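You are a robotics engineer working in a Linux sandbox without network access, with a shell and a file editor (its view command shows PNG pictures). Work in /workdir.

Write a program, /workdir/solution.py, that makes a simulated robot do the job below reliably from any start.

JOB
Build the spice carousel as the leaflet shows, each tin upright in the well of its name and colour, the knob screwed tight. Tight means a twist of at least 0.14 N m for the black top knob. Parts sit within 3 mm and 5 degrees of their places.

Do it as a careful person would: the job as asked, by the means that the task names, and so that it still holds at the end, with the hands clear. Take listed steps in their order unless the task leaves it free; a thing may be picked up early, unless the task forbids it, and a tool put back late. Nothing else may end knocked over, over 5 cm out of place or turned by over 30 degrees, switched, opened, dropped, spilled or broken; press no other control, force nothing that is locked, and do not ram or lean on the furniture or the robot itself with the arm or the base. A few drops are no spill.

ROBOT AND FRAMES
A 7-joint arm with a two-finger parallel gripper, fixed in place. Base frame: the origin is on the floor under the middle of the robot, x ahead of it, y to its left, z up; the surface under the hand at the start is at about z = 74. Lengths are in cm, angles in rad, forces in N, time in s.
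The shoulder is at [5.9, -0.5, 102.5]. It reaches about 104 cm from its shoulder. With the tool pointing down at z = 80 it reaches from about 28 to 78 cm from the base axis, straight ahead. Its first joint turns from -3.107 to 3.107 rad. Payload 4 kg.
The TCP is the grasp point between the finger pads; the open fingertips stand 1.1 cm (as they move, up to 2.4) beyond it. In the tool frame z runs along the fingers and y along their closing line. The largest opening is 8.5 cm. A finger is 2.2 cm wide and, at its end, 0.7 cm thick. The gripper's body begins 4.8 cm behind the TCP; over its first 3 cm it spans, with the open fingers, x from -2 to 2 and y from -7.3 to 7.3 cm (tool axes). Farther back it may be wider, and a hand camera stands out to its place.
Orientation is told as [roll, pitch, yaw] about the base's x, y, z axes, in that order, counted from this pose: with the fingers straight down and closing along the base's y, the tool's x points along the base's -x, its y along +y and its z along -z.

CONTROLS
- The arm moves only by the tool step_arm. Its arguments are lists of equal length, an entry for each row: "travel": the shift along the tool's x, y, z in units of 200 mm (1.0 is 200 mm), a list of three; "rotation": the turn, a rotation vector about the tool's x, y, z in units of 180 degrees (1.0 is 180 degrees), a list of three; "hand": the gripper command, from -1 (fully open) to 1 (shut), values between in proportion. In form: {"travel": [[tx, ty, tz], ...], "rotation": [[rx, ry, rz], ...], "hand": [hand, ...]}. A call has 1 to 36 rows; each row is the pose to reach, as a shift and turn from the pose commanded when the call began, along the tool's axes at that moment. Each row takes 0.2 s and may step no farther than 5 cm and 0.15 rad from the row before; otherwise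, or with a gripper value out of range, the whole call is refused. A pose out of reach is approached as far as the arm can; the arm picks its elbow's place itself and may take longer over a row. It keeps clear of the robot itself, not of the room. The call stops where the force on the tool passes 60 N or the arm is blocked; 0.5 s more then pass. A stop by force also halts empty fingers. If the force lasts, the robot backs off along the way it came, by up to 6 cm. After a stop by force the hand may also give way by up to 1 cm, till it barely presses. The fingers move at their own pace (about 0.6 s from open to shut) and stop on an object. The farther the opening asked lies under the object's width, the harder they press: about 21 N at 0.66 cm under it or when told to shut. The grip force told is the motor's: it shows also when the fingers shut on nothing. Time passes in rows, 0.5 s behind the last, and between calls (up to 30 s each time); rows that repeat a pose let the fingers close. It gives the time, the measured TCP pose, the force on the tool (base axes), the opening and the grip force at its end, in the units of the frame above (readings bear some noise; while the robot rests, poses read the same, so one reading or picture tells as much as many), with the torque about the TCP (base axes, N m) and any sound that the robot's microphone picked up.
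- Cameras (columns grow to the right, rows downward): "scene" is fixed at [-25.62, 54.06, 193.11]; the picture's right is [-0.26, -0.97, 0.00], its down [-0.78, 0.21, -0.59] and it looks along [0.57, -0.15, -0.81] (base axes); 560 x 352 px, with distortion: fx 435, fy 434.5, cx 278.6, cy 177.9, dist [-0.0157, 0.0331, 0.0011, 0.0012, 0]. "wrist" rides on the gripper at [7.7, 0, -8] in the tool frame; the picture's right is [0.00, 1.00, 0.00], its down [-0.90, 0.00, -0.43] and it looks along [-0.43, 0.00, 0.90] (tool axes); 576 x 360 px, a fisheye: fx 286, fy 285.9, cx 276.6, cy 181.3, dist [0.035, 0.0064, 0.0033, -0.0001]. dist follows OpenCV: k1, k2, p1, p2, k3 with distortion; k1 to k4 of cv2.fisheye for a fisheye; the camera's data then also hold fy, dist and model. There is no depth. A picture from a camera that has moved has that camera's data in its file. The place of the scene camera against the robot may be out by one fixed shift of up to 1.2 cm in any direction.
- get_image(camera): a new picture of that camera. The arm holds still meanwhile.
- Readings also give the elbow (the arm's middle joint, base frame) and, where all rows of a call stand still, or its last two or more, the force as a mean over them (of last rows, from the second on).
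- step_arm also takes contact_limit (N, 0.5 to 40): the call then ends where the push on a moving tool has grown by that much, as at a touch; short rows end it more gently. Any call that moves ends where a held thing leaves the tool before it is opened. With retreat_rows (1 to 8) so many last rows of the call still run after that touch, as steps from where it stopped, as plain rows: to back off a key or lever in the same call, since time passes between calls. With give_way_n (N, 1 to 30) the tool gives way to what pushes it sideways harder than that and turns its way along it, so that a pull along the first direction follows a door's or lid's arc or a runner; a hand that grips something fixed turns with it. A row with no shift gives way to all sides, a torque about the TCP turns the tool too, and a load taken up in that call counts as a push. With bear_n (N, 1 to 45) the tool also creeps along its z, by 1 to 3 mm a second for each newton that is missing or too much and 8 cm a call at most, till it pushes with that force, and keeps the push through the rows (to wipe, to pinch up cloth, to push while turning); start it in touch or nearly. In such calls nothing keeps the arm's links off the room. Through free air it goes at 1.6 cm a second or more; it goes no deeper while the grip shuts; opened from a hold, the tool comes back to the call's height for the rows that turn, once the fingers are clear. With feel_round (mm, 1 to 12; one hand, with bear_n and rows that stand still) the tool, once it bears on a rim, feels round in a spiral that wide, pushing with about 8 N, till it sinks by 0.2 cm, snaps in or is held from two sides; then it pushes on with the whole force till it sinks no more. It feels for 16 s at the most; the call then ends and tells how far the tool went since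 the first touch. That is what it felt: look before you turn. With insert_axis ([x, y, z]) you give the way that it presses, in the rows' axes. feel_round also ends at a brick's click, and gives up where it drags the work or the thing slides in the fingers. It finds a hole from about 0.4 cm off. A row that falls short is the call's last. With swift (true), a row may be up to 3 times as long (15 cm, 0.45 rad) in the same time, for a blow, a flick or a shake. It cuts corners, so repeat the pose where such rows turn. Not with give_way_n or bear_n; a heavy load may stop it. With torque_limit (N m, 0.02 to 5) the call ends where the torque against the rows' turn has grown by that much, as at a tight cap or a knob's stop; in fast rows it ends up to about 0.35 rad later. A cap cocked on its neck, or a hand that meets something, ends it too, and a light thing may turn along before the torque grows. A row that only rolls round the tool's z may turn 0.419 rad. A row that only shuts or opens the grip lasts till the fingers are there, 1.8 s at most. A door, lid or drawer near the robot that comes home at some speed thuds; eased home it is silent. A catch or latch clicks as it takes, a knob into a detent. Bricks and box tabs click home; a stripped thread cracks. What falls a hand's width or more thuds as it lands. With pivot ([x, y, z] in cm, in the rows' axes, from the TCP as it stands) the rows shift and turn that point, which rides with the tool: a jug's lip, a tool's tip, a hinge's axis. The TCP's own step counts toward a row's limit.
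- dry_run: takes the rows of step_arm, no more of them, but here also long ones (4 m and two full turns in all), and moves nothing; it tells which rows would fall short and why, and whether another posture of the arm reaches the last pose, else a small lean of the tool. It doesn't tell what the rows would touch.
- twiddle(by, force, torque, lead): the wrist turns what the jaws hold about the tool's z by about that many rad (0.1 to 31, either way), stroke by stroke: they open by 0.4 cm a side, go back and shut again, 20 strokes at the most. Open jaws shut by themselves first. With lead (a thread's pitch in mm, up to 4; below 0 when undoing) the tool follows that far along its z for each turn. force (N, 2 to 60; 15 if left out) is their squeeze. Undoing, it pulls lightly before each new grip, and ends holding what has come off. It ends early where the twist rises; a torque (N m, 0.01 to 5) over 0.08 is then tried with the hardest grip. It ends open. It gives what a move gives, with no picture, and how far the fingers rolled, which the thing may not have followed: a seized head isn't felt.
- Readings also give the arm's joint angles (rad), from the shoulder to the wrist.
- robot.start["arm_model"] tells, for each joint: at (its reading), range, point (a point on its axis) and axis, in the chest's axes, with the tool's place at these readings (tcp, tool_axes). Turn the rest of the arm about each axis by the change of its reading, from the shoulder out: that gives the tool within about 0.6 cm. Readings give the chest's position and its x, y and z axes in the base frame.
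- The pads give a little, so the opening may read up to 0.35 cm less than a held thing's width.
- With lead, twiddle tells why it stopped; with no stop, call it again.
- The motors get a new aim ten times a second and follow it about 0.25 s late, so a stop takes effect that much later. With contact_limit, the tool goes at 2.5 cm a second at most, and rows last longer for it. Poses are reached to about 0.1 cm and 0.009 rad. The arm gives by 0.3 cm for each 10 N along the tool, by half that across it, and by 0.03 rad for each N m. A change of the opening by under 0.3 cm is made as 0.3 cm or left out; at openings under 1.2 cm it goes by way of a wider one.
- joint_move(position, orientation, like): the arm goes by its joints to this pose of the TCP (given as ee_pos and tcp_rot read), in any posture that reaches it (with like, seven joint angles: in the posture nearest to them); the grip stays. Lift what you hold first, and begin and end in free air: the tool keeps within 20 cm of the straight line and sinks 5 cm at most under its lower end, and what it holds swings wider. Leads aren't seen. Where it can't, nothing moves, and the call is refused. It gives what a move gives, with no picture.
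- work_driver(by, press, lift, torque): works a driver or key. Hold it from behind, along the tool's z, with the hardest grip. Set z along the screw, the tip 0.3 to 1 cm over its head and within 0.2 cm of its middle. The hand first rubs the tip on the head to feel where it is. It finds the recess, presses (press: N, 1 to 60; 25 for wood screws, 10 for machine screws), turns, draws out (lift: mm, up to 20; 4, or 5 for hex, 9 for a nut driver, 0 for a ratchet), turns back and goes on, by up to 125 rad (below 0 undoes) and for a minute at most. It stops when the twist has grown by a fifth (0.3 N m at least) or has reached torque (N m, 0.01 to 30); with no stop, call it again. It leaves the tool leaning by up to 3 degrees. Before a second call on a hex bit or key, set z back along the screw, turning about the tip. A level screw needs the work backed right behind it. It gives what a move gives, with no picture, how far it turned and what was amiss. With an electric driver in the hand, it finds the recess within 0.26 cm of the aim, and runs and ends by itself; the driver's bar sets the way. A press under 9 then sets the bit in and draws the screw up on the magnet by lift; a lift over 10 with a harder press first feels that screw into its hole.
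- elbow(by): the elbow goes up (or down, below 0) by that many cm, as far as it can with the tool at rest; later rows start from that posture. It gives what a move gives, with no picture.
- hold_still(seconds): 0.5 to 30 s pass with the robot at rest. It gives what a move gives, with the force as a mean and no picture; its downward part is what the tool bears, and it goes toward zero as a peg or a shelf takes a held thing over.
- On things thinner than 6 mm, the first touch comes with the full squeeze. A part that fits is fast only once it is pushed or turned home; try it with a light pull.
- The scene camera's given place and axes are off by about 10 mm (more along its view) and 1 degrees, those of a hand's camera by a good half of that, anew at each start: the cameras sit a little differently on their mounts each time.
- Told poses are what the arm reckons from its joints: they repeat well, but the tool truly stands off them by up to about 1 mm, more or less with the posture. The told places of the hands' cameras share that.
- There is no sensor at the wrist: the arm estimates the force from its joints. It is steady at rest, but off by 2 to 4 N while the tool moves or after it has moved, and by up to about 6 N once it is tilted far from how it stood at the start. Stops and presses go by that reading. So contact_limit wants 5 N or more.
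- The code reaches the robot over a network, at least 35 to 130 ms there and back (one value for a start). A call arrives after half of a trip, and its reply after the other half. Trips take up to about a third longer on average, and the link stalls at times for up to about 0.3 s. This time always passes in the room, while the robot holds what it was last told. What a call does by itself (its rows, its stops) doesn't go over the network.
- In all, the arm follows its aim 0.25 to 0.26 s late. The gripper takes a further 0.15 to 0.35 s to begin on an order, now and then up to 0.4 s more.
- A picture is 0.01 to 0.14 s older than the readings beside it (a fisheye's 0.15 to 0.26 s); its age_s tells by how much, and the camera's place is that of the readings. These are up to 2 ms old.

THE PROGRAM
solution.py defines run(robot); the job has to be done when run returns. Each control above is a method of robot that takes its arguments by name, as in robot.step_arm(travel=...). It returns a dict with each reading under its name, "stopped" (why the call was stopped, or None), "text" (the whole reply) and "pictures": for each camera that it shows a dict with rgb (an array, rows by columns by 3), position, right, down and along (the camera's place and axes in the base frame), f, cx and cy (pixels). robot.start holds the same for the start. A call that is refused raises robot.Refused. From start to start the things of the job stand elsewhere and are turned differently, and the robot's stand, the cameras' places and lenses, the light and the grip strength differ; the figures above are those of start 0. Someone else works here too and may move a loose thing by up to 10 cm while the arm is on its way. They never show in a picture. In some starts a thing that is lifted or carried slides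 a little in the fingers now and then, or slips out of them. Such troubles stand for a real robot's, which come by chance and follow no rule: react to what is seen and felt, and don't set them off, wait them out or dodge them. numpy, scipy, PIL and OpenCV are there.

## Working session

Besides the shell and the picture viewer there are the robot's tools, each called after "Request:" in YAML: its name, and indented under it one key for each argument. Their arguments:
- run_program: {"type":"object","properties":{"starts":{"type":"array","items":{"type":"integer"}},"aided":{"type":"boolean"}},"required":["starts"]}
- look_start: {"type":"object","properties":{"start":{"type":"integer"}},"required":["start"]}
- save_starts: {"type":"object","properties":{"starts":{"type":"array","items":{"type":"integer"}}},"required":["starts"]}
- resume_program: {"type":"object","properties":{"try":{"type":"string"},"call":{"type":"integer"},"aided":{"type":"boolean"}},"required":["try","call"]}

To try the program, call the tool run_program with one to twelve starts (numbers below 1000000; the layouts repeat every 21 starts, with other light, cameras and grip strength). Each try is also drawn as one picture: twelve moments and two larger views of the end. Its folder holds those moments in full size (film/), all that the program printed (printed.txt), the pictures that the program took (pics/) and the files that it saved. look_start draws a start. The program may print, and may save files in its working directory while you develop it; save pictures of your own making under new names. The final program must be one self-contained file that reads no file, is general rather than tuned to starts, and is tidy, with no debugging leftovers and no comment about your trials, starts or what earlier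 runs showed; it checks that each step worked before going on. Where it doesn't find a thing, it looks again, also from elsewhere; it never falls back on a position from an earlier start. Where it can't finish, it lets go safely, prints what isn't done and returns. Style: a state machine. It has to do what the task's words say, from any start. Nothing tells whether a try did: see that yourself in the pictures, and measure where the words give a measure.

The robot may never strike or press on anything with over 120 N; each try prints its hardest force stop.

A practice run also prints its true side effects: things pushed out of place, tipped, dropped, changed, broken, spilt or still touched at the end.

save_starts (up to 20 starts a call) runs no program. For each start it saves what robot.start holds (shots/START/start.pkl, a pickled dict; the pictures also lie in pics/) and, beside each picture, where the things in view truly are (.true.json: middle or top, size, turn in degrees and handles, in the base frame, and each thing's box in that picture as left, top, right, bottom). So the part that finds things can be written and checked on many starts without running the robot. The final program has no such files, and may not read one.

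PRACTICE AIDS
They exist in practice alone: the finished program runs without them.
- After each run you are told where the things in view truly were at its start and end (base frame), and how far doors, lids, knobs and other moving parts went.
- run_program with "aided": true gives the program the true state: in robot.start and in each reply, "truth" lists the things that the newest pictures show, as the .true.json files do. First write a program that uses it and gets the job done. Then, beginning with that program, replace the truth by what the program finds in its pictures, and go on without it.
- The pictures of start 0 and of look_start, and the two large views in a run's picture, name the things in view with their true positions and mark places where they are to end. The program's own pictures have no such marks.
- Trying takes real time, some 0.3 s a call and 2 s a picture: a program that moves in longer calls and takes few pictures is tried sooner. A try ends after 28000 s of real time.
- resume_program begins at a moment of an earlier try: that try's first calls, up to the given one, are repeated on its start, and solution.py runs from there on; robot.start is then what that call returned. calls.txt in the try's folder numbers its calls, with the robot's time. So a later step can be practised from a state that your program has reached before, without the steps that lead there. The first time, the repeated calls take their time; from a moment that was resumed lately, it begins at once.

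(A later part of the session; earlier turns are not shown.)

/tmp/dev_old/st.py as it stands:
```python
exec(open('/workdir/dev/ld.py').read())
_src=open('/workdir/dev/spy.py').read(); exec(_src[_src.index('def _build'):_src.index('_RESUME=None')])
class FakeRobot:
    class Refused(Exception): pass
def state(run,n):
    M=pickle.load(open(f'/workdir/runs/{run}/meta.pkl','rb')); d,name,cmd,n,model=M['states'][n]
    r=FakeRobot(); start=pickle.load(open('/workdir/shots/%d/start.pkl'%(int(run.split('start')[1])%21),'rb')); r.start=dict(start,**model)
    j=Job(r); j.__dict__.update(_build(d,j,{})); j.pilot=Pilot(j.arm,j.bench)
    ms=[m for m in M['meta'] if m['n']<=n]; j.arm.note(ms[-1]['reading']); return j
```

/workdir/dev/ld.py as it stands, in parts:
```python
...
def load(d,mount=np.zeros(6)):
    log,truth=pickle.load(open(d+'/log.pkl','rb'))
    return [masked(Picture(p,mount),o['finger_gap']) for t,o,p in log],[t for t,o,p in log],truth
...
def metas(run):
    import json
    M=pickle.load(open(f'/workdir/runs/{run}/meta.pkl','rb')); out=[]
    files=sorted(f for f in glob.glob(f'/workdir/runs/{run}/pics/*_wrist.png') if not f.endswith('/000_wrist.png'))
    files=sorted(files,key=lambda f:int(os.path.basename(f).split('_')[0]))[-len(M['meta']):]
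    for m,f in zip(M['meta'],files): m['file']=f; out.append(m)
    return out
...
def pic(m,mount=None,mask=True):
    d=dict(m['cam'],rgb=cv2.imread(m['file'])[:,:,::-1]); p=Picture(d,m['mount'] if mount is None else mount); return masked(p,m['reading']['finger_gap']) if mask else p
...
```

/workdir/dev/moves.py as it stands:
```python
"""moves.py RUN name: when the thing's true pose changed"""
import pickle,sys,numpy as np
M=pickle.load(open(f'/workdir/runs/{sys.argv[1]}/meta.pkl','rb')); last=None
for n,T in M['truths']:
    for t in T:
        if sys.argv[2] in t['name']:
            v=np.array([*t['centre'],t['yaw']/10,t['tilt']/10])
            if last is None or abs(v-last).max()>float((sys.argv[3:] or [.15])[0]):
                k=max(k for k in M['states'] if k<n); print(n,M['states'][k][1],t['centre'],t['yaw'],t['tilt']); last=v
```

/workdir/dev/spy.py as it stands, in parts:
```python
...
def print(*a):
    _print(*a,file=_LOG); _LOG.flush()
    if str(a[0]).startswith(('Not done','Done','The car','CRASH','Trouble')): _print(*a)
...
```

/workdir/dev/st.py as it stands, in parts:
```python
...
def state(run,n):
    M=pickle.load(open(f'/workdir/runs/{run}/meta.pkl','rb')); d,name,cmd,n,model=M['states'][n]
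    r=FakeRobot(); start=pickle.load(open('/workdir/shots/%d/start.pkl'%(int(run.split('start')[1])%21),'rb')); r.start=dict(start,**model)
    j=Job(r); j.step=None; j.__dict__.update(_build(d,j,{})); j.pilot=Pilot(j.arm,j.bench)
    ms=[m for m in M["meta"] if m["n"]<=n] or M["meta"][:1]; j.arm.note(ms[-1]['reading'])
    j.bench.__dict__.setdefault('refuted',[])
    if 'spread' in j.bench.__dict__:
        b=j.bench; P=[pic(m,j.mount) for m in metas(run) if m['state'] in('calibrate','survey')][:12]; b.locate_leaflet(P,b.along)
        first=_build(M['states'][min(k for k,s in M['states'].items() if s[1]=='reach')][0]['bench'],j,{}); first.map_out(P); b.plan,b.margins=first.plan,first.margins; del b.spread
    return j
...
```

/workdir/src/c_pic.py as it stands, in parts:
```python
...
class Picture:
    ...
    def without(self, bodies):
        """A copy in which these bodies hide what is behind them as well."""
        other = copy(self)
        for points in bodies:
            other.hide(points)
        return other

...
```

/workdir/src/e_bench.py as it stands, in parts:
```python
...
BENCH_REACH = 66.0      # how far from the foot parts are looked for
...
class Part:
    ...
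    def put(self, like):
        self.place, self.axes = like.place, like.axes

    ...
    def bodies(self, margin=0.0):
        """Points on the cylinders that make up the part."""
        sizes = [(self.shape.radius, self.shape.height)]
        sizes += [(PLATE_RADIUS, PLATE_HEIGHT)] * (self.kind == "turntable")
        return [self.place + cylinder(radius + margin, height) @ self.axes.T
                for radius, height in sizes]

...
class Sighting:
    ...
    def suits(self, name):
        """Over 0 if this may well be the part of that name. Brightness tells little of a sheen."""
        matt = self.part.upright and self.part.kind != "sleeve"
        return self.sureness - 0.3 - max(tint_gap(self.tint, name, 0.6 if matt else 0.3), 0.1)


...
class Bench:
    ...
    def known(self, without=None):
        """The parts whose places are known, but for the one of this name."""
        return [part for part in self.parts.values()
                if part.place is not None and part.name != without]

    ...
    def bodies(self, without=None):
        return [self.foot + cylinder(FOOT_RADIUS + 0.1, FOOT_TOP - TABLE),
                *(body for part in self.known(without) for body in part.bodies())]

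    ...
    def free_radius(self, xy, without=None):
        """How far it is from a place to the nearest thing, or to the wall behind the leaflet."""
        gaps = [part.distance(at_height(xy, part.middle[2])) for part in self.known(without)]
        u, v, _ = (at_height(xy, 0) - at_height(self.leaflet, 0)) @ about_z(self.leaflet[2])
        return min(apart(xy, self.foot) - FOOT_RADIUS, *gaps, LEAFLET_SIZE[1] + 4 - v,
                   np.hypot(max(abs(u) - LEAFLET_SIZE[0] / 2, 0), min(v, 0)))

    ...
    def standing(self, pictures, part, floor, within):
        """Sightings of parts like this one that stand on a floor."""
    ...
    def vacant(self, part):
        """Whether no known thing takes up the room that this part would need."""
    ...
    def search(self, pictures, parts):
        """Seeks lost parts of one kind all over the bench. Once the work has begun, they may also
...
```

Request:
run_program:
  starts: [330,331,332,333,334,335,342,343,344,345,346,347]
  aided: true

```text
start 330: the program ran to its end; ended at 1121 s after 589 calls; force stops 0; side effects: none; picture: runs/038_start330/film.png
truly, at the start (base frame, cm): carousel foot middle [64.1, 20.9, 84.3], turned 176.0 degrees; chilli tin middle [53.6, -0.8, 76.7], turned 39.0 degrees; turmeric tin middle [57.2, 41.9, 76.7], turned 6.0 degrees; fennel tin middle [53.8, -9.1, 76.7], turned 169.0 degrees; nutmeg tin middle [50.6, 52.0, 76.7], turned 60.0 degrees; mace tin middle [62.5, 61.5, 76.7], turned 106.0 degrees; caraway tin middle [44.4, -12.9, 76.7], turned 130.0 degrees; pale wooden turntable middle [71.3, 40.8, 75.8], turned -92.0 degrees; white bearing ring middle [48.5, 22.8, 74.5], turned 48.0 degrees; sumac tin middle [47.3, 63.3, 76.7], turned -139.0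 degrees; ginger tin middle [60.2, -23.1, 76.7], turned -126.0 degrees; cardamom tin middle [75.0, 59.7, 76.7], turned -99.0 degrees; garlic tin middle [68.6, -25.6, 76.7], turned -140.0 degrees; nigella tin middle [53.0, -21.6, 76.7], turned -136.0 degrees; mustard tin middle [56.8, 73.4, 76.7], turned -23.0 degrees; dark wooden turntable middle [71.8, 1.5, 75.8], turned 176.0 degrees
truly, at the end (base frame, cm): carousel foot middle [64.1, 20.9, 84.3], turned 176.0 degrees; chilli tin middle [58.4, 21.7, 80.8], turned 91.0 degrees; mace tin middle [67.7, 25.5, 80.8], turned 15.0 degrees; caraway tin middle [61.9, 26.4, 80.8], turned 115.0 degrees; pale wooden turntable middle [64.1, 20.9, 79.3], turned -98.0 degrees; sumac tin middle [62.9, 26.5, 91.2], turned -176.0 degrees; ginger tin middle [58.6, 22.6, 91.2], turned -157.0 degrees; cardamom tin middle [59.9, 16.9, 91.2], turned 139.0 degrees; garlic tin middle [65.4, 15.2, 91.2], turned -107.0 degrees; nigella tin middle [69.6, 19.1, 91.2], turned -48.0 degrees; mustard tin middle [68.4, 24.8, 91.2], turned 21.0 degrees; dark wooden turntable middle [64.1, 20.9, 89.7], turned -167.0 degrees; brass collar middle [64.0, 20.9, 92.5], turned 139.0 degrees; black top knob middle [64.1, 20.9, 95.3], turned 35.0 degrees
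Trouble in reach: the fennel is not where it should be.
The carousel is built.
Done in 1162 s, 589 calls, fitted 19

start 331: the program ran to its end; ended at 1054 s after 559 calls; force stops 0; side effects: none; picture: runs/038_start331/film.png
truly, at the start (base frame, cm): carousel foot middle [55.7, 40.2, 84.3], turned -37.0 degrees; chilli tin middle [53.9, 7.8, 76.7], turned 64.0 degrees; turmeric tin middle [39.2, 76.6, 76.7], turned -76.0 degrees; fennel tin middle [75.0, -8.2, 76.7], turned -24.0 degrees; nutmeg tin middle [31.1, 35.3, 76.7], turned -166.0 degrees; mace tin middle [18.7, 55.8, 76.7], turned 4.0 degrees; caraway tin middle [81.0, 11.6, 76.7], turned 132.0 degrees; pale wooden turntable middle [40.3, 53.4, 75.8], turned 139.0 degrees; white bearing ring middle [38.0, 26.1, 74.5], turned -19.0 degrees; sumac tin middle [28.2, 67.4, 76.7], turned -15.0 degrees; ginger tin middle [68.8, -1.5, 76.7], turned 179.0 degrees; cardamom tin middle [18.2, 45.3, 76.7], turned -112.0 degrees; garlic tin middle [64.0, 7.1, 76.7], turned 114.0 degrees; nigella tin middle [57.8, 16.2, 76.7], turned 128.0 degrees; mustard tin middle [9.1, 64.5, 76.7], turned -108.0 degrees; dark wooden turntable middle [73.2, 23.4, 75.8], turned -130.0 degrees
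truly, at the end (base frame, cm): carousel foot middle [55.7, 40.1, 84.3], turned -39.0 degrees; turmeric tin middle [57.4, 45.7, 80.8], turned -168.0 degrees; fennel tin middle [51.7, 44.3, 80.8], turned 80.0 degrees; nutmeg tin middle [50.0, 38.7, 80.9], turned 125.0 degrees; mace tin middle [54.0, 34.6, 80.8], turned -35.0 degrees; pale wooden turntable middle [55.7, 40.1, 79.3], turned 103.0 degrees; sumac tin middle [49.9, 39.6, 91.2], turned -1.0 degrees; ginger tin middle [53.3, 34.9, 91.2], turned -144.0 degrees; cardamom tin middle [59.0, 35.4, 91.2], turned -152.0 degrees; garlic tin middle [61.5, 40.7, 91.2], turned -166.0 degrees; nigella tin middle [58.1, 45.4, 91.2], turned 142.0 degrees; mustard tin middle [52.3, 44.9, 91.2], turned -108.0 degrees; dark wooden turntable middle [55.7, 40.1, 89.7], turned -85.0 degrees; brass collar middle [55.6, 40.1, 92.5], turned -96.0 degrees; black top knob middle [55.7, 40.1, 95.3], turned 173.0 degrees
Trouble in reach: the chilli is not where it should be.
The carousel is built.
Done in 1110 s, 559 calls, fitted 19

start 332: the program ran to its end; ended at 1100 s after 577 calls; force stops 0; side effects: none; picture: runs/038_start332/film.png
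truly, at the start (base frame, cm): carousel foot middle [56.7, 31.6, 84.3], turned -42.0 degrees; chilli tin middle [65.0, 2.5, 76.7], turned -145.0 degrees; turmeric tin middle [13.9, 55.1, 76.7], turned -84.0 degrees; fennel tin middle [55.8, 5.1, 76.7], turned -64.0 degrees; nutmeg tin middle [20.4, 67.0, 76.7], turned 90.0 degrees; mace tin middle [18.6, 45.0, 76.7], turned -173.0 degrees; caraway tin middle [69.5, -2.7, 76.7], turned -160.0 degrees; pale wooden turntable middle [38.6, 43.5, 75.8], turned -56.0 degrees; white bearing ring middle [34.5, 27.8, 74.5], turned -133.0 degrees; sumac tin middle [27.0, 30.1, 76.7], turned -41.0 degrees; ginger tin middle [100.0, 13.9, 76.7], turned 27.0 degrees; cardamom tin middle [20.0, 32.4, 76.7], turned 25.0 degrees; garlic tin middle [49.3, 10.5, 76.7], turned 151.0 degrees; nigella tin middle [82.9, -9.4, 76.7], turned 172.0 degrees; mustard tin middle [30.5, 57.8, 76.7], turned -144.0 degrees; dark wooden turntable middle [71.3, 15.5, 75.8], turned -45.0 degrees
truly, at the end (base frame, cm): carousel foot middle [56.7, 31.6, 84.3], turned -43.0 degrees; turmeric tin middle [53.8, 26.7, 80.8], turned -138.0 degrees; fennel tin middle [59.6, 26.7, 80.9], turned 17.0 degrees; nutmeg tin middle [62.5, 31.6, 80.8], turned 137.0 degrees; pale wooden turntable middle [56.8, 31.7, 79.3], turned -91.0 degrees; sumac tin middle [53.1, 27.2, 91.2], turned -124.0 degrees; ginger tin middle [58.7, 26.3, 91.2], turned 86.0 degrees; cardamom tin middle [62.4, 30.7, 91.2], turned -50.0 degrees; garlic tin middle [60.5, 36.1, 91.2], turned 151.0 degrees; nigella tin middle [54.7, 37.1, 91.2], turned -144.0 degrees; mustard tin middle [51.1, 32.6, 91.2], turned 175.0 degrees; dark wooden turntable middle [56.8, 31.6, 89.7], turned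 -39.0 degrees; brass collar middle [56.7, 31.7, 92.5], turned -166.0 degrees; black top knob middle [56.7, 31.6, 95.3], turned 125.0 degrees; carousel leaflet middle [77.0, 44.0, 87.3], turned -38.0 degrees
Trouble in reach: the nutmeg is not where it should be.
The carousel is built.
Done in 1172 s, 577 calls, fitted 19

start 333: the program ran to its end; ended at 895 s after 581 calls; force stops 0; side effects: tin chilli on the floor; picture: runs/038_start333/film.png
truly, at the start (base frame, cm): carousel foot middle [68.0, 23.2, 84.3], turned -50.0 degrees; chilli tin middle [80.4, -20.1, 76.7], turned -173.0 degrees; turmeric tin middle [37.2, 50.7, 76.7], turned -168.0 degrees; fennel tin middle [59.2, 12.4, 76.7], turned -72.0 degrees; nutmeg tin middle [43.7, 31.0, 76.7], turned -30.0 degrees; mace tin middle [40.6, 41.6, 76.7], turned -160.0 degrees; caraway tin middle [88.2, -23.7, 76.7], turned 51.0 degrees; pale wooden turntable middle [55.9, 38.0, 75.8], turned -46.0 degrees; white bearing ring middle [49.9, 17.6, 74.5], turned -62.0 degrees; sumac tin middle [24.6, 46.7, 76.7], turned -118.0 degrees; ginger tin middle [91.7, -13.2, 76.7], turned 64.0 degrees; cardamom tin middle [31.5, 59.9, 76.7], turned 4.0 degrees; garlic tin middle [60.1, -1.4, 76.7], turned -157.0 degrees; nigella tin middle [74.9, -5.0, 76.7], turned 105.0 degrees; mustard tin middle [47.1, 54.9, 76.7], turned 152.0 degrees; dark wooden turntable middle [87.5, 6.2, 75.8], turned -15.0 degrees
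truly, at the end (base frame, cm): carousel foot middle [65.6, 22.7, 84.3], turned -51.0 degrees; turmeric tin middle [67.7, 17.3, 80.9], turned -153.0 degrees; fennel tin middle [71.4, 21.7, 80.8], turned -164.0 degrees; nutmeg tin middle [69.3, 27.2, 80.8], turned -52.0 degrees; mace tin middle [63.5, 28.1, 80.8], turned -137.0 degrees; caraway tin middle [59.9, 23.5, 80.9], turned 111.0 degrees; pale wooden turntable middle [65.6, 22.7, 79.3], turned -39.0 degrees; sumac tin middle [24.6, 46.7, 76.7], turned -118.0 degrees; ginger tin middle [91.7, -13.2, 76.7], turned 64.0 degrees; cardamom tin middle [31.5, 59.9, 76.7], turned 4.0 degrees; garlic tin middle [60.1, -1.4, 76.7], turned -157.0 degrees; nigella tin middle [74.9, -5.0, 76.7], turned 105.0 degrees; mustard tin middle [47.1, 54.9, 76.7], turned 152.0 degrees; dark wooden turntable middle [87.5, 6.2, 75.8], turned -15.0 degrees; white bearing ring middle [66.2, -7.1, 74.5], turned -91.0 degrees; long steel spacer middle [35.0, 36.2, 76.9], turned -25.0 degrees
Trouble in grasp: stopped in lifting: stopped in row 7: the held thing left the tool; the commanded pose is now the measured one.
Trouble in grasp: stopped in lifting: stopped in row 6: the held thing left the tool; the commanded pose is now the measured one.
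Trouble in survey: not found: chilli.
Trouble in survey: not found: chilli.
Trouble in choose: the chilli is out of sight or out of reach.
Trouble in choose: the chilli is out of sight or out of reach.
Trouble in choose: the chilli is out of sight or out of reach.
Trouble in choose: the chilli is out of sight or out of reach.
Trouble in choose: the chilli is out of sight or out of reach.
Not done: chilli, sleeve, second ring, dark, mustard, nigella, garlic, cardamom, ginger, sumac, collar, knob not fitted.
Done in 959 s, 581 calls, fitted 7

start 334: the program ran to its end; ended at 1428 s after 790 calls; force stops 0; side effects: none; picture: runs/038_start334/film.png
truly, at the start (base frame, cm): carousel foot middle [62.5, 20.0, 84.3], turned -55.0 degrees; chilli tin middle [85.8, -23.0, 76.7], turned 92.0 degrees; turmeric tin middle [25.6, 44.5, 76.7], turned -152.0 degrees; fennel tin middle [58.1, -8.1, 76.7], turned -135.0 degrees; nutmeg tin middle [20.5, 51.6, 76.7], turned -74.0 degrees; mace tin middle [53.5, 9.5, 76.7], turned 159.0 degrees; caraway tin middle [101.9, 3.1, 76.7], turned 38.0 degrees; pale wooden turntable middle [43.3, 37.8, 75.8], turned 85.0 degrees; white bearing ring middle [48.7, 13.5, 74.5], turned 42.0 degrees; sumac tin middle [28.8, 60.4, 76.7], turned -65.0 degrees; ginger tin middle [95.2, -7.4, 76.7], turned 168.0 degrees; cardamom tin middle [20.0, 34.7, 76.7], turned 103.0 degrees; garlic tin middle [65.7, 2.8, 76.7], turned -132.0 degrees; nigella tin middle [78.6, -15.4, 76.7], turned 147.0 degrees; mustard tin middle [30.5, 25.9, 76.7], turned 3.0 degrees; dark wooden turntable middle [82.1, 8.7, 75.8], turned -27.0 degrees
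truly, at the end (base frame, cm): carousel foot middle [66.3, 20.7, 84.3], turned -52.0 degrees; fennel tin middle [64.9, 26.4, 80.8], turned -60.0 degrees; nutmeg tin middle [60.8, 22.3, 80.8], turned 165.0 degrees; mace tin middle [62.2, 16.7, 80.8], turned -179.0 degrees; pale wooden turntable middle [66.3, 20.7, 79.3], turned 75.0 degrees; sumac tin middle [62.5, 16.4, 91.2], turned -170.0 degrees; ginger tin middle [68.1, 15.4, 91.2], turned 103.0 degrees; cardamom tin middle [71.9, 19.6, 91.2], turned 14.0 degrees; garlic tin middle [70.2, 25.1, 91.2], turned -118.0 degrees; nigella tin middle [64.5, 26.3, 91.2], turned -176.0 degrees; mustard tin middle [60.7, 21.9, 91.2], turned -76.0 degrees; dark wooden turntable middle [66.3, 20.8, 89.7], turned -41.0 degrees; brass collar middle [66.3, 20.8, 92.5], turned 127.0 degrees; black top knob middle [66.3, 20.7, 95.3], turned -18.0 degrees; carousel leaflet middle [81.3, 41.7, 87.3], turned -46.0 degrees
Trouble in peek: the carousel is not where it was.
Trouble in peek: the carousel is not where it was.
Trouble in grasp: stopped in lifting: stopped in row 7: the held thing left the tool; the commanded pose is now the measured one.
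Trouble in reach: the mustard is not where it should be.
Trouble in grasp: stopped in lifting: stopped in row 5: the held thing left the tool; the commanded pose is now the measured one.
The carousel is built.
Done in 1504 s, 790 calls, fitted 19

start 335: the program ran to its end; ended at 1086 s after 549 calls; force stops 0; side effects: none; picture: runs/038_start335/film.png
truly, at the start (base frame, cm): carousel foot middle [52.5, 29.5, 84.3], turned -46.0 degrees; chilli tin middle [40.4, 8.2, 76.7], turned 125.0 degrees; turmeric tin middle [17.2, 35.3, 76.7], turned 18.0 degrees; fennel tin middle [69.0, -16.6, 76.7], turned -1.0 degrees; nutmeg tin middle [13.5, 59.0, 76.7], turned 22.0 degrees; mace tin middle [26.5, 58.0, 76.7], turned -176.0 degrees; caraway tin middle [69.6, -7.3, 76.7], turned 160.0 degrees; pale wooden turntable middle [34.8, 38.6, 75.8], turned -44.0 degrees; white bearing ring middle [32.2, 19.5, 74.5], turned 144.0 degrees; sumac tin middle [7.9, 38.2, 76.7], turned 142.0 degrees; ginger tin middle [55.2, 1.1, 76.7], turned 18.0 degrees; cardamom tin middle [36.7, 13.5, 76.7], turned 63.0 degrees; garlic tin middle [79.8, -13.6, 76.7], turned 154.0 degrees; nigella tin middle [78.4, -2.7, 76.7], turned -136.0 degrees; mustard tin middle [25.1, 28.9, 76.7], turned 138.0 degrees; dark wooden turntable middle [70.5, 11.7, 75.8], turned -41.0 degrees
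truly, at the end (base frame, cm): carousel foot middle [52.4, 29.5, 84.3], turned -47.0 degrees; chilli tin middle [46.7, 29.7, 80.8], turned -153.0 degrees; turmeric tin middle [49.4, 24.6, 80.8], turned -28.0 degrees; mace tin middle [55.6, 34.5, 80.8], turned 139.0 degrees; caraway tin middle [49.7, 34.6, 80.8], turned -110.0 degrees; pale wooden turntable middle [52.5, 29.5, 79.3], turned -92.0 degrees; sumac tin middle [50.0, 24.4, 91.2], turned 43.0 degrees; ginger tin middle [55.7, 24.8, 91.2], turned 47.0 degrees; cardamom tin middle [58.2, 29.9, 91.2], turned 10.0 degrees; garlic tin middle [54.9, 34.7, 91.2], turned -161.0 degrees; nigella tin middle [49.2, 34.3, 91.2], turned -100.0 degrees; mustard tin middle [46.7, 29.1, 91.2], turned 113.0 degrees; dark wooden turntable middle [52.5, 29.5, 89.7], turned -26.0 degrees; brass collar middle [52.4, 29.5, 92.5], turned 150.0 degrees; black top knob middle [52.4, 29.5, 95.3], turned 87.0 degrees
Trouble in reach: the nutmeg is not where it should be.
The carousel is built.
Done in 1168 s, 549 calls, fitted 19

start 342: the program ran to its end; ended at 1181 s after 648 calls; force stops 0; side effects: none; picture: runs/038_start342/film.png
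truly, at the start (base frame, cm): carousel foot middle [50.8, 29.0, 84.3], turned -44.0 degrees; chilli tin middle [76.2, -0.4, 76.7], turned 55.0 degrees; turmeric tin middle [34.8, 68.0, 76.7], turned -146.0 degrees; fennel tin middle [58.7, 0.0, 76.7], turned 69.0 degrees; nutmeg tin middle [22.3, 55.9, 76.7], turned -73.0 degrees; mace tin middle [19.7, 48.1, 76.7], turned -46.0 degrees; caraway tin middle [52.6, 9.9, 76.7], turned -26.0 degrees; pale wooden turntable middle [42.5, 49.0, 75.8], turned -43.0 degrees; white bearing ring middle [36.1, 21.2, 74.5], turned -103.0 degrees; sumac tin middle [30.6, 61.2, 76.7], turned 175.0 degrees; ginger tin middle [95.8, 15.6, 76.7], turned -64.0 degrees; cardamom tin middle [27.7, 40.9, 76.7], turned -144.0 degrees; garlic tin middle [69.8, -8.5, 76.7], turned 45.0 degrees; nigella tin middle [81.2, 12.7, 76.7], turned 79.0 degrees; mustard tin middle [20.9, 33.5, 76.7], turned -14.0 degrees; dark wooden turntable middle [66.8, 18.5, 75.8], turned -44.0 degrees
truly, at the end (base frame, cm): carousel foot middle [50.8, 29.0, 84.3], turned -44.0 degrees; chilli tin middle [45.0, 28.9, 80.8], turned 115.0 degrees; turmeric tin middle [48.0, 23.9, 80.8], turned 162.0 degrees; mace tin middle [53.7, 34.1, 80.8], turned -99.0 degrees; caraway tin middle [47.9, 34.0, 80.8], turned 42.0 degrees; pale wooden turntable middle [50.9, 29.0, 79.3], turned -90.0 degrees; sumac tin middle [47.2, 24.6, 91.2], turned 77.0 degrees; ginger tin middle [52.9, 23.5, 91.2], turned -43.0 degrees; cardamom tin middle [56.5, 28.1, 91.2], turned 110.0 degrees; garlic tin middle [54.4, 33.5, 91.2], turned 115.0 degrees; nigella tin middle [48.8, 34.4, 91.2], turned 100.0 degrees; mustard tin middle [45.1, 30.0, 91.2], turned -47.0 degrees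; dark wooden turntable middle [50.8, 29.0, 89.7], turned -39.0 degrees; brass collar middle [50.8, 29.0, 92.5], turned 25.0 degrees; black top knob middle [50.8, 29.0, 95.3], turned -56.0 degrees
Trouble in grasp: stopped in lifting: stopped in row 5: the held thing left the tool; the commanded pose is now the measured one.
Trouble in grasp: stopped in lifting: stopped in row 7: the held thing left the tool; the commanded pose is now the measured one.
The carousel is built.
Done in 1231 s, 648 calls, fitted 19

start 343: the program ran to its end; ended at 1376 s after 734 calls; force stops 0; side effects: none; picture: runs/038_start343/film.png
truly, at the start (base frame, cm): carousel foot middle [53.4, 22.3, 84.3], turned -45.0 degrees; chilli tin middle [43.3, -0.1, 76.7], turned 110.0 degrees; turmeric tin middle [29.8, 18.8, 76.7], turned -144.0 degrees; fennel tin middle [68.7, -16.7, 76.7], turned 152.0 degrees; nutmeg tin middle [11.9, 46.8, 76.7], turned -171.0 degrees; mace tin middle [24.8, 24.2, 76.7], turned 22.0 degrees; caraway tin middle [50.9, -4.3, 76.7], turned -154.0 degrees; pale wooden turntable middle [39.2, 37.5, 75.8], turned -124.0 degrees; white bearing ring middle [18.5, 27.9, 74.5], turned -122.0 degrees; sumac tin middle [19.8, 42.6, 76.7], turned -133.0 degrees; ginger tin middle [80.4, -11.0, 76.7], turned 121.0 degrees; cardamom tin middle [38.9, 58.4, 76.7], turned 37.0 degrees; garlic tin middle [75.6, -26.4, 76.7], turned -159.0 degrees; nigella tin middle [57.1, -1.3, 76.7], turned 146.0 degrees; mustard tin middle [19.7, 53.4, 76.7], turned -75.0 degrees; dark wooden turntable middle [71.3, 9.3, 75.8], turned 115.0 degrees
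truly, at the end (base frame, cm): carousel foot middle [53.3, 22.3, 84.3], turned -47.0 degrees; chilli tin middle [50.7, 27.4, 80.8], turned 108.0 degrees; turmeric tin middle [47.5, 22.5, 80.8], turned 139.0 degrees; fennel tin middle [50.2, 17.3, 80.8], turned -171.0 degrees; caraway tin middle [56.4, 27.2, 80.8], turned -124.0 degrees; pale wooden turntable middle [53.3, 22.3, 79.3], turned -153.0 degrees; sumac tin middle [56.8, 27.0, 91.2], turned 129.0 degrees; ginger tin middle [51.0, 27.5, 91.2], turned 157.0 degrees; cardamom tin middle [47.6, 23.0, 91.2], turned -62.0 degrees; garlic tin middle [49.9, 17.6, 91.2], turned -116.0 degrees; nigella tin middle [55.6, 17.0, 91.2], turned 164.0 degrees; mustard tin middle [59.0, 21.7, 91.2], turned -126.0 degrees; dark wooden turntable middle [53.3, 22.3, 89.7], turned 144.0 degrees; brass collar middle [53.3, 22.2, 92.5], turned -80.0 degrees; black top knob middle [53.3, 22.3, 95.3], turned -25.0 degrees; carousel leaflet middle [73.9, 42.0, 87.3], turned -42.0 degrees
Trouble in carry: stopped on the way: the held thing left the tool; the commanded pose is now the measured one.
Trouble in carry: stopped on the way: the held thing left the tool; the commanded pose is now the measured one.
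Trouble in survey: not found: nutmeg.
Trouble in grasp: stopped in lifting: stopped in row 5: the held thing left the tool; the commanded pose is now the measured one.
The carousel is built.
Done in 1532 s, 734 calls, fitted 19

start 344: the program ran to its end; ended at 1241 s after 639 calls; force stops 0; side effects: none; picture: runs/038_start344/film.png
truly, at the start (base frame, cm): carousel foot middle [51.9, 35.1, 84.3], turned 130.0 degrees; chilli tin middle [81.7, 15.7, 76.7], turned -64.0 degrees; turmeric tin middle [2.5, 56.3, 76.7], turned 14.0 degrees; fennel tin middle [82.5, 1.4, 76.7], turned -150.0 degrees; nutmeg tin middle [26.4, 39.0, 76.7], turned -116.0 degrees; mace tin middle [24.0, 30.4, 76.7], turned 40.0 degrees; caraway tin middle [66.7, -14.6, 76.7], turned 96.0 degrees; pale wooden turntable middle [36.8, 48.1, 75.8], turned -45.0 degrees; white bearing ring middle [13.2, 46.6, 74.5], turned 101.0 degrees; sumac tin middle [20.7, 54.8, 76.7], turned 83.0 degrees; ginger tin middle [65.4, 0.4, 76.7], turned -179.0 degrees; cardamom tin middle [12.9, 70.2, 76.7], turned 166.0 degrees; garlic tin middle [76.1, -5.8, 76.7], turned 43.0 degrees; nigella tin middle [90.1, 24.0, 76.7], turned -26.0 degrees; mustard tin middle [35.3, 72.0, 76.7], turned 63.0 degrees; dark wooden turntable middle [65.0, 21.0, 75.8], turned -43.0 degrees
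truly, at the end (base frame, cm): carousel foot middle [52.0, 35.1, 84.3], turned 130.0 degrees; chilli tin middle [46.2, 34.9, 80.8], turned -169.0 degrees; turmeric tin middle [49.3, 30.0, 80.8], turned -84.0 degrees; mace tin middle [54.7, 40.3, 80.8], turned 3.0 degrees; caraway tin middle [48.9, 40.1, 80.8], turned -174.0 degrees; pale wooden turntable middle [52.0, 35.2, 79.3], turned -88.0 degrees; sumac tin middle [49.0, 30.1, 91.2], turned -13.0 degrees; ginger tin middle [54.9, 30.1, 91.2], turned -149.0 degrees; cardamom tin middle [57.8, 35.1, 91.2], turned 44.0 degrees; garlic tin middle [55.0, 40.1, 91.2], turned 79.0 degrees; nigella tin middle [49.2, 40.1, 91.2], turned 94.0 degrees; mustard tin middle [46.3, 35.2, 91.2], turned 22.0 degrees; dark wooden turntable middle [52.0, 35.1, 89.7], turned -30.0 degrees; brass collar middle [52.0, 35.1, 92.5], turned -107.0 degrees; black top knob middle [52.0, 35.1, 95.3], turned 149.0 degrees; carousel leaflet middle [71.4, 47.0, 87.3], turned -46.0 degrees
Trouble in carry: stopped on the way: the held thing left the tool; the commanded pose is now the measured one.
Trouble in grasp: stopped in lifting: stopped in row 5: the held thing left the tool; the commanded pose is now the measured one.
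The carousel is built.
Done in 1331 s, 639 calls, fitted 19

start 345: the program ran to its end; ended at 1015 s after 512 calls; force stops 0; side effects: none; picture: runs/038_start345/film.png
truly, at the start (base frame, cm): carousel foot middle [55.2, 31.6, 84.3], turned 33.0 degrees; chilli tin middle [78.8, 7.5, 76.7], turned 70.0 degrees; turmeric tin middle [13.0, 64.9, 76.7], turned -69.0 degrees; fennel tin middle [83.2, 28.4, 76.7], turned -39.0 degrees; nutmeg tin middle [14.2, 42.4, 76.7], turned -174.0 degrees; mace tin middle [24.4, 53.5, 76.7], turned 5.0 degrees; caraway tin middle [73.1, -15.9, 76.7], turned 19.0 degrees; pale wooden turntable middle [40.0, 44.9, 75.8], turned -45.0 degrees; white bearing ring middle [36.4, 61.9, 74.5], turned -29.0 degrees; sumac tin middle [16.2, 57.1, 76.7], turned -34.0 degrees; ginger tin middle [74.7, -5.3, 76.7], turned -133.0 degrees; cardamom tin middle [30.1, 32.5, 76.7], turned -41.0 degrees; garlic tin middle [62.3, -1.3, 76.7], turned 164.0 degrees; nigella tin middle [82.4, -8.4, 76.7], turned -127.0 degrees; mustard tin middle [22.3, 34.9, 76.7], turned 141.0 degrees; dark wooden turntable middle [68.6, 16.3, 75.8], turned -45.0 degrees
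truly, at the end (base frame, cm): carousel foot middle [55.3, 31.5, 84.3], turned 33.0 degrees; chilli tin middle [49.6, 30.7, 80.8], turned 48.0 degrees; turmeric tin middle [53.3, 26.2, 80.8], turned -114.0 degrees; fennel tin middle [59.0, 27.0, 80.8], turned -8.0 degrees; nutmeg tin middle [61.1, 32.5, 80.8], turned 83.0 degrees; mace tin middle [57.5, 37.0, 80.8], turned -30.0 degrees; caraway tin middle [51.5, 36.1, 80.9], turned 21.0 degrees; pale wooden turntable middle [55.3, 31.6, 79.3], turned -81.0 degrees; sumac tin middle [51.8, 27.0, 91.2], turned -139.0 degrees; ginger tin middle [57.4, 26.1, 91.2], turned -65.0 degrees; cardamom tin middle [61.0, 30.6, 91.2], turned -137.0 degrees; garlic tin middle [58.9, 36.0, 91.2], turned -173.0 degrees; nigella tin middle [53.2, 36.9, 91.2], turned -83.0 degrees; mustard tin middle [49.6, 32.4, 91.2], turned 109.0 degrees; dark wooden turntable middle [55.3, 31.6, 89.7], turned -39.0 degrees; long steel spacer middle [55.2, 31.6, 84.0], turned 137.0 degrees
The carousel is built.
Done in 1095 s, 512 calls, fitted 19

start 346: the program ran to its end; ended at 1372 s after 762 calls; force stops 0; side effects: none; picture: runs/038_start346/film.png
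truly, at the start (base frame, cm): carousel foot middle [55.8, 31.7, 84.3], turned -34.0 degrees; chilli tin middle [63.9, -2.5, 76.7], turned -48.0 degrees; turmeric tin middle [37.2, 70.1, 76.7], turned -167.0 degrees; fennel tin middle [92.6, 1.3, 76.7], turned 70.0 degrees; nutmeg tin middle [21.3, 63.7, 76.7], turned 132.0 degrees; mace tin middle [39.9, 57.2, 76.7], turned 147.0 degrees; caraway tin middle [80.5, 23.8, 76.7], turned -160.0 degrees; pale wooden turntable middle [33.5, 41.5, 75.8], turned -56.0 degrees; white bearing ring middle [36.1, 19.5, 74.5], turned 51.0 degrees; sumac tin middle [6.9, 47.6, 76.7], turned -50.0 degrees; ginger tin middle [65.2, -10.8, 76.7], turned 165.0 degrees; cardamom tin middle [21.6, 53.2, 76.7], turned 125.0 degrees; garlic tin middle [75.6, -14.3, 76.7], turned 15.0 degrees; nigella tin middle [84.7, 6.8, 76.7], turned -135.0 degrees; mustard tin middle [40.7, 25.6, 76.7], turned 46.0 degrees; dark wooden turntable middle [68.6, 16.3, 75.8], turned -45.0 degrees
truly, at the end (base frame, cm): carousel foot middle [55.9, 31.7, 84.3], turned -35.0 degrees; turmeric tin middle [52.5, 27.1, 80.8], turned 133.0 degrees; fennel tin middle [58.2, 26.3, 80.8], turned 134.0 degrees; nutmeg tin middle [61.8, 31.0, 80.8], turned 13.0 degrees; pale wooden turntable middle [55.9, 31.7, 79.3], turned -97.0 degrees; sumac tin middle [52.3, 27.2, 91.2], turned -170.0 degrees; ginger tin middle [57.9, 26.2, 91.2], turned -121.0 degrees; cardamom tin middle [61.7, 30.7, 91.2], turned 6.0 degrees; garlic tin middle [59.7, 36.1, 91.2], turned 34.0 degrees; nigella tin middle [53.9, 37.1, 91.2], turned -108.0 degrees; mustard tin middle [50.3, 32.7, 91.2], turned 5.0 degrees; dark wooden turntable middle [56.0, 31.7, 89.7], turned -40.0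 degrees; brass collar middle [55.9, 31.6, 92.5], turned 23.0 degrees; black top knob middle [55.9, 31.7, 95.3], turned -115.0 degrees
Trouble in reach: the fennel is not where it should be.
Trouble in grasp: stopped in lifting: stopped in row 6: the held thing left the tool; the commanded pose is now the measured one.
Trouble in carry: stopped on the way: the held thing left the tool; the commanded pose is now the measured one.
Trouble in grasp: stopped in lifting: stopped in row 7: the held thing left the tool; the commanded pose is now the measured one.
Trouble in grasp: stopped in lifting: stopped in row 5: the held thing left the tool; the commanded pose is now the measured one.
The carousel is built.
Done in 1445 s, 762 calls, fitted 19

start 347: the program ran to its end; ended at 1063 s after 565 calls; force stops 0; side effects: none; picture: runs/038_start347/film.png
truly, at the start (base frame, cm): carousel foot middle [56.2, 34.1, 84.3], turned -48.0 degrees; chilli tin middle [49.2, 22.9, 76.7], turned -144.0 degrees; turmeric tin middle [22.7, 54.1, 76.7], turned 40.0 degrees; fennel tin middle [59.3, 11.0, 76.7], turned 123.0 degrees; nutmeg tin middle [44.1, 72.2, 76.7], turned -129.0 degrees; mace tin middle [27.4, 58.8, 76.7], turned 22.0 degrees; caraway tin middle [97.4, 20.8, 76.7], turned 120.0 degrees; pale wooden turntable middle [41.7, 50.9, 75.8], turned -35.0 degrees; white bearing ring middle [32.4, 39.6, 74.5], turned -39.0 degrees; sumac tin middle [15.6, 62.5, 76.7], turned 121.0 degrees; ginger tin middle [62.2, 0.3, 76.7], turned 16.0 degrees; cardamom tin middle [40.9, 29.6, 76.7], turned -155.0 degrees; garlic tin middle [78.3, -15.7, 76.7], turned 31.0 degrees; nigella tin middle [52.2, 12.9, 76.7], turned -40.0 degrees; mustard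 tin middle [31.8, 65.7, 76.7], turned -95.0 degrees; dark wooden turntable middle [76.2, 17.9, 75.8], turned -21.0 degrees
truly, at the end (base frame, cm): carousel foot middle [56.2, 34.1, 84.3], turned -48.0 degrees; chilli tin middle [50.6, 32.8, 80.8], turned -98.0 degrees; turmeric tin middle [54.4, 28.5, 80.8], turned 2.0 degrees; fennel tin middle [60.1, 29.8, 80.9], turned -155.0 degrees; mace tin middle [57.9, 39.7, 80.8], turned -8.0 degrees; caraway tin middle [52.3, 38.3, 80.8], turned 88.0 degrees; pale wooden turntable middle [56.2, 34.1, 79.3], turned -77.0 degrees; sumac tin middle [53.3, 29.0, 91.2], turned 16.0 degrees; ginger tin middle [59.1, 29.1, 91.2], turned 46.0 degrees; cardamom tin middle [61.9, 34.1, 91.2], turned -169.0 degrees; garlic tin middle [59.0, 39.1, 91.2], turned 68.0 degrees; nigella tin middle [53.4, 39.1, 91.2], turned 28.0 degrees; mustard tin middle [50.5, 34.1, 91.2], turned -127.0 degrees; dark wooden turntable middle [56.2, 34.1, 89.7], turned -30.0 degrees; long steel spacer middle [56.1, 34.1, 84.0], turned 68.0 degrees; brass collar middle [56.2, 34.1, 92.5], turned -46.0 degrees
Trouble in survey: not found: second ring.
The carousel is built.
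Done in 1112 s, 565 calls, fitted 19
```

```bash
cd /workdir; python3 dev/brief.py 038_start333 038_start343 038_start346 038_start347 | cut -c1-250; python3 dev/moves.py 038_start333 chilli; grep -n -B12 -A6 "left the tool" runs/038_start333/log.txt | cut -c1-170 | tail -40
```

```text
038_start333 ['Done in 959 s, 581 calls, fitted 7'] ferries 0 []
   grasp after #63 ('first ring', 55, '') 208s -> Trouble in grasp: stopped in lifting: stopped in row 7: the held thing left the tool.
   grasp after #286 ('chilli', 20, '') 553s -> Trouble in grasp: stopped in lifting: stopped in row 6: the held thing left the tool.
     survey ['chilli'] []
   survey after #295  561s -> Trouble in survey: not found: chilli.
     survey ['chilli'] []
   survey after #336  615s -> Trouble in survey: not found: chilli.
     survey ['chilli'] []
   choose after #416  728s -> Trouble in choose: the chilli is out of sight or out of reach.
     survey ['chilli'] []
   choose after #457  789s -> Trouble in choose: the chilli is out of sight or out of reach.
     survey ['chilli'] []
   choose after #498  846s -> Trouble in choose: the chilli is out of sight or out of reach.
     survey ['chilli'] []
   choose after #539  905s -> Trouble in choose: the chilli is out of sight or out of reach.
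     survey ['chilli'] []
   choose after #580  955s -> Trouble in choose: the chilli is out of sight or out of reach.
   withdraw after #580  955s -> Not done: chilli, sleeve, second ring, dark, mustard, nigella, garlic, cardamom, ginger, sumac, collar, knob not fitted.
038_start343 ['Done in 1532 s, 734 calls, fitted 19'] ferries 1 ['caught 0.69 0.69', 'knob left 0.04']
   carry after #52 ('first ring', 55, '') 164s -> Trouble in carry: stopped on the way: the held thing left the tool.
   carry after #208 ('nutmeg', 0, '') 449s -> Trouble in carry: stopped on the way: the held thing left the tool.
     survey ['nutmeg'] [('fennel', array([ 68.62, -16.75,  74.  ]), array([0., 0., 1.])), ('turmeric', array([29.87, 18.63, 74.  ]), array([0., 0., 1.])), ('chilli', array([43.37, -0.12, 74.  ]), array([
   survey after #213  455s -> Trouble in survey: not found: nutmeg.
   grasp after #299 ('nutmeg', 0, '') 606s -> Trouble in grasp: stopped in lifting: stopped in row 5: the held thing left the tool.
   seat_tin after #528 ('mustard', 0, '') 959s  felt 0.39
038_start346 ['Done in 1445 s, 762 calls, fitted 19'] ferries 0 ['caught 0.68 0.68', 'knob left 0.04']
   reach after #154 ('fennel', 30, '') 366s -> Trouble in reach: the fennel is not where it should be.
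   grasp after #252 ('chilli', 0, '') 502s -> Trouble in grasp: stopped in lifting: stopped in row 6: the held thing left the tool.
   carry after #454 ('garlic', 10, '') 783s -> Trouble in carry: stopped on the way: the held thing left the tool.
   grasp after #599 ('collar', 0, '') 974s -> Trouble in grasp: stopped in lifting: stopped in row 7: the held thing left the tool.
   grasp after #652 ('collar', 90, 'ferry') 1049s -> Trouble in grasp: stopped in lifting: stopped in row 5: the held thing left the tool.
   weak: #343 hold sleeve [0.02 0.71 0.  ] 41 72; #517 carousel 85/189
038_start347 ['Done in 1112 s, 565 calls, fitted 19'] ferries 1 ['caught 0.7 0.7', 'knob left 0.04']
     survey ['second ring'] [('first ring', array([32.27, 39.54, 74.  ]), array([0., 0., 1.]))]
   survey after #13  49s -> Trouble in survey: not found: second ring.
   weak: #314 sight sleeve 37/80
1 find_foot [80.4, -20.1, 76.7] -173.0 0
292 grasp [73.7, -28.4, 60.1] 138.0 94
293 recover [67.6, -36.2, 2.7] -173.0 0
48-== choose after #56  171s
49-== reach after #56 ('first ring', 55, '') 187s
50-   #58 joint_move  t143 [67.53  3.2  94.42] F [-1.   1.   0.3] gap 5.44 
51-   #59 joint_move  t146 [49.44 16.97 87.34] F [-0.2  0.2  0.5] gap 5.44 
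52-   #60 joint_move  t148 [49.39 16.94 84.38] F [-0.9  1.2  1.2] gap 5.44 
53-   #63 picture
54-  sight first ring [-0.01  0.01  0.  ] 80 81
55-== grasp after #63 ('first ring', 55, '') 208s
56-   #65 step_arm {'contact_limit': 7} t154 [49.41 16.96 76.36] F [-0.8  1.2  1.4] gap 5.44 
57-   #67 picture
58-  sight first ring [-0.02  0.01 -0.  ] 78 81
59:   #69 step_arm  t159 [49.38 16.92 84.37] F [-1.3  1.5 -1.3] gap 2.41 stopped in row 7: the held thing left the tool; the commanded pose is now the measured one
60:Trouble in grasp: stopped in lifting: stopped in row 7: the held thing left the tool; the commanded pose is now the measured one.
61-== recover after #69 ('first ring', 55, '') 215s
62-== survey after #72  217s
63-   #73 joint_move  t167 [57.61  9.09 93.66] F [-0.9  1.   1.1] gap 4.75 
64-   #74 joint_move  t170 [ 42.82  18.33 103.85] F [ 0.5  0.5 -0.2] gap 4.75 
65-   #76 picture
66-   #77 joint_move  t175 [ 76.17  14.43 103.87] F [-1.3  1.1  0.2] gap 4.75 
--
289-  carousel [ 0.01 -0.04  0.01] 119 222
290-  wells [0.07 0.88 0.91 0.68 0.89 0.92]
291-  off [ 0.02 -0.11  0.  ] [ 0.01 -0.03  0.  ]
292-== choose after #281  546s
293-== reach after #281 ('chilli', 20, '') 546s
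294-   #283 joint_move  t512 [ 80.03 -20.02  87.94] F [-2.2  2.2  0.8] gap 5.44 
295-   #286 picture
296-  sight chilli [-0.09 -0.09 -0.  ] 42 50
297-== grasp after #286 ('chilli', 20, '') 553s
298-   #288 step_arm {'contact_limit': 7} t518 [ 79.89 -20.04  79.88] F [-0.8  0.2  1.8] gap 5.44 
299-   #290 picture
300-  sight chilli [ 0.01 -0.02 -0.  ] 44 49
301:   #292 step_arm  t522 [ 79.93 -20.02  87.31] F [-0.8  1.2  0.4] gap 0.0 stopped in row 6: the held thing left the tool; the commanded pose is now the measured one
302:Trouble in grasp: stopped in lifting: stopped in row 6: the held thing left the tool; the commanded pose is now the measured one.
303-== recover after #292 ('chilli', 20, '') 559s
304-== survey after #295  561s
305-   #296 joint_move  t528 [ 76.33 -22.78 103.83] F [-0.8  1.3 -0.2] gap 4.75 
306-   #298 picture
307-   #299 joint_move  t531 [ 79.56   8.15 103.87] F [-2.  -0.3  0.2] gap 4.75 
308-   #301 picture
```

```bash
cd /workdir; cat > dev/slips.py <<'E'
"""outcome of slips"""
import glob,re,pickle,numpy as np,sys
rows=[]
for f in sorted(glob.glob('/workdir/runs/0*/log.txt')):
    run=f.split('/')[-2]
    if int(run[:3])<int(sys.argv[1]) or run[:3] in('037',): continue
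    L=open(f).read().split('\n'); M=None; st=''
    for l in L:
        if l.startswith('=='): st=l
        if l.startswith('   #') and 'left the tool' in l:
            m=re.search(r"\('([a-z ]+)', (-?\d+), '(\w*)'",st)
            if not m: continue
            try: M=M or pickle.load(open(f.replace('log.txt','meta.pkl'),'rb'))
            except Exception: continue
            n=int(l.split()[0][1:]); key={'first ring':'ring','second ring':'ring','sleeve':'spacer'}.get(m[1],m[1])
            if key=='ring': continue
            tr=[(k,t) for k,T in M['truths'] for t in T if key in t['name']]
            tcp=np.array([float(x) for x in re.search(r't\d+ \[(.*?)\]',l)[1].split()])
            after=[t for k,t in tr if k>n+3]; before=[t for k,t in tr if k<n]
            if not after or not before: rows.append((st.split()[1],m[1],int(m[2]),run,'?')); continue
            a=after[0]; ref=np.array(before[-1]['centre']) if 'grasp' in st else tcp
            rows.append((st.split()[1],m[1],int(m[2]),run,'h%.0f'%(tcp[2]-74),'was tilt',before[-1]['tilt'],'moved %.1f'%np.hypot(*(np.array(a['centre'])-ref)[:2]),'tilt',a['tilt'],'z',a['centre'][2]))
for r in sorted(rows,key=lambda r:(r[0],r[1] in('pale','dark','sleeve','collar','knob'),r[2])): print(*r)
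E
python3 dev/slips.py 20
```

```text
carry mustard 0 027_start107 h17 was tilt 0 moved 8.3 tilt 90 z 76.0
carry ginger 0 027_start107 h25 was tilt 0 moved 2.4 tilt 0 z 76.7
carry cardamom 0 028_start111 h29 was tilt 0 moved 0.8 tilt 0 z 76.7
carry turmeric 0 028_start118 h17 was tilt 0 moved 3.0 tilt 0 z 76.7
carry garlic 0 028_start122 h20 was tilt 0 moved 3.4 tilt 0 z 76.7
carry caraway 0 031_start222 h29 was tilt 0 moved 2.1 tilt 0 z 76.7
carry nutmeg 0 036_start299 h20 was tilt 0 moved 8.0 tilt 90 z 76.0
carry nutmeg 0 038_start343 h29 was tilt 0 moved 2.0 tilt 0 z 76.7
carry garlic 10 038_start346 h22 was tilt 0 moved 3.8 tilt 0 z 76.7
carry turmeric 30 031_start226 h15 was tilt 0 moved 1.2 tilt 0 z 76.7
carry nigella 30 036_start296 h26 was tilt 0 moved 9.4 tilt 90 z 76.0
carry mustard 90 027_start107 h11 was tilt 90 moved 4.0 tilt 90 z 76.0
carry sleeve 30 027_start110 ?
carry sleeve 30 028_start121 ?
grasp garlic 0 027_start106 h14 was tilt 0 moved 0.0 tilt 0 z 76.7
grasp mace 0 028_start110 h14 was tilt 0 moved 0.1 tilt 0 z 76.7
grasp fennel 0 028_start132 h13 was tilt 0 moved 0.0 tilt 0 z 76.7
grasp mustard 0 028_start132 h13 was tilt 0 moved 1.1 tilt 0 z 76.7
grasp nutmeg 0 030_start211 h12 was tilt 0 moved 0.6 tilt 0 z 76.7
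grasp mustard 0 030_start211 h13 was tilt 0 moved 0.4 tilt 0 z 76.7
grasp mustard 0 030_start214 h13 was tilt 0 moved 0.1 tilt 0 z 76.7
grasp mace 0 030_start215 h14 was tilt 0 moved 1.6 tilt 0 z 76.7
grasp sumac 0 030_start218 h12 was tilt 0 moved 1.4 tilt 0 z 76.7
grasp sumac 0 030_start218 h11 was tilt 0 moved 0.5 tilt 0 z 76.7
grasp fennel 0 031_start222 h13 was tilt 0 moved 3.0 tilt 0 z 76.7
grasp garlic 0 031_start302 h14 was tilt 0 moved 0.0 tilt 0 z 76.7
grasp nutmeg 0 036_start294 h14 was tilt 0 moved 5.6 tilt 90 z 76.0
grasp cardamom 0 036_start294 h12 was tilt 0 moved 1.5 tilt 0 z 76.7
grasp cardamom 0 036_start297 h11 was tilt 0 moved 0.3 tilt 0 z 76.7
grasp sumac 0 036_start297 h14 was tilt 0 moved 1.6 tilt 0 z 76.7
grasp turmeric 0 036_start299 h13 was tilt 0 moved 4.9 tilt 90 z 76.0
grasp garlic 0 036_start299 h13 was tilt 0 moved 0.1 tilt 0 z 76.7
grasp garlic 0 038_start342 h14 was tilt 0 moved 0.4 tilt 0 z 76.7
grasp nutmeg 0 038_start343 h12 was tilt 0 moved 0.4 tilt 0 z 76.7
grasp chilli 0 038_start346 h13 was tilt 0 moved 0.5 tilt 0 z 76.7
grasp fennel 10 031_start223 h12 was tilt 0 moved 1.4 tilt 0 z 76.7
grasp nigella 10 036_start298 h11 was tilt 0 moved 0.1 tilt 0 z 76.7
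grasp sumac 20 030_start212 h14 was tilt 0 moved 0.5 tilt 0 z 76.7
grasp chilli 20 038_start333 h13 was tilt 0 moved 20.5 tilt 0 z 2.7
grasp mustard 20 038_start344 h12 was tilt 0 moved 1.6 tilt 0 z 76.7
grasp nigella 30 030_start212 h14 was tilt 0 moved 1.6 tilt 0 z 76.7
grasp chilli 30 038_start334 h14 was tilt 0 moved 1.8 tilt 0 z 76.7
grasp ginger 40 038_start334 h11 was tilt 0 moved 0.0 tilt 0 z 76.7
grasp collar 0 028_start118 ?
grasp collar 0 028_start120 ?
grasp collar 0 038_start346 ?
grasp sleeve 30 027_start114 ?
grasp sleeve 30 030_start211 ?
grasp sleeve 30 030_start218 ?
grasp pale 50 028_start120 h10 was tilt 0 moved 0.1 tilt 0 z 75.8
grasp pale 50 036_start305 h12 was tilt 0 moved 0.0 tilt 0 z 75.8
grasp pale 50 038_start342 h10 was tilt 0 moved 0.0 tilt 0 z 75.8
grasp sleeve 60 030_start211 ?
grasp collar 90 038_start346 ?
```

```bash
cd /workdir; cat > /tmp/t3.py <<'E'
exec(open('/workdir/dev/st.py').read())
run='038_start347'
M=pickle.load(open(f'/workdir/runs/{run}/meta.pkl','rb'))
print({(t['name'],tuple(t['centre'])) for n,T in M['truths'][:40] for t in T if 'ring' in t['name']})
ks=sorted(M['states']); print([(k,M['states'][k][1]) for k in ks[:6]])
j=state(run,ks[2]); b=j.bench
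P=[pic(m,j.mount) for m in metas(run) if m['state'] in('calibrate','survey')][:12]
j2=state(run,ks[5]); print([(p.name,p.place) for p in j2.bench.known() if p.kind=='ring'], b.foot, j2.bench.leaflet)
b.leaflet=j2.bench.leaflet
for p in j2.bench.known():
    if p.kind=='tin': b.parts[p.name].put(p)
views=[p.without(b.bodies()) for p in P]
for s in b.standing(views,b.parts['first ring'],b.foot,BENCH_REACH)[:6]: print(s.part.place,round(s.sureness,2),s.tint,round(s.suits('first ring'),2),b.vacant(s.part), round(b.free_radius(s.part.middle),1))
E
python3 /tmp/t3.py
```

```text
{('white bearing ring', (32.4, 39.6, 74.5))}
[(0, 'find_foot'), (4, 'calibrate'), (13, 'survey'), (40, 'recover'), (42, 'survey'), (81, 'reach')]
[('first ring', array([32.27, 39.54, 74.  ])), ('second ring', array([76.5 , -4.11, 74.  ]))] [56.14 34.04 74.  ] [65.24 49.98 -0.69]
[76.52 -4.09 74.  ] 0.97 [-0.23  0.35  0.48] 0.57 True 9.8
[32.27 39.54 74.  ] 0.96 [-0.22  0.33  0.54] 0.56 True 6.2
[53.02  4.79 74.  ] 0.6 [-0.21  0.35 -0.67] -0.39 True 6.2
[10.27 76.29 74.  ] 0.52 [ 0.53  0.19 -0.35] -0.68 True 12.8
[ 2.77 29.04 74.  ] 0.47 [-0.09  0.12  0.86] -0.16 True 30.0
[95.77 77.79 74.  ] 0.43 [0.03 0.03 0.11] -0.3 False -21.9
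```

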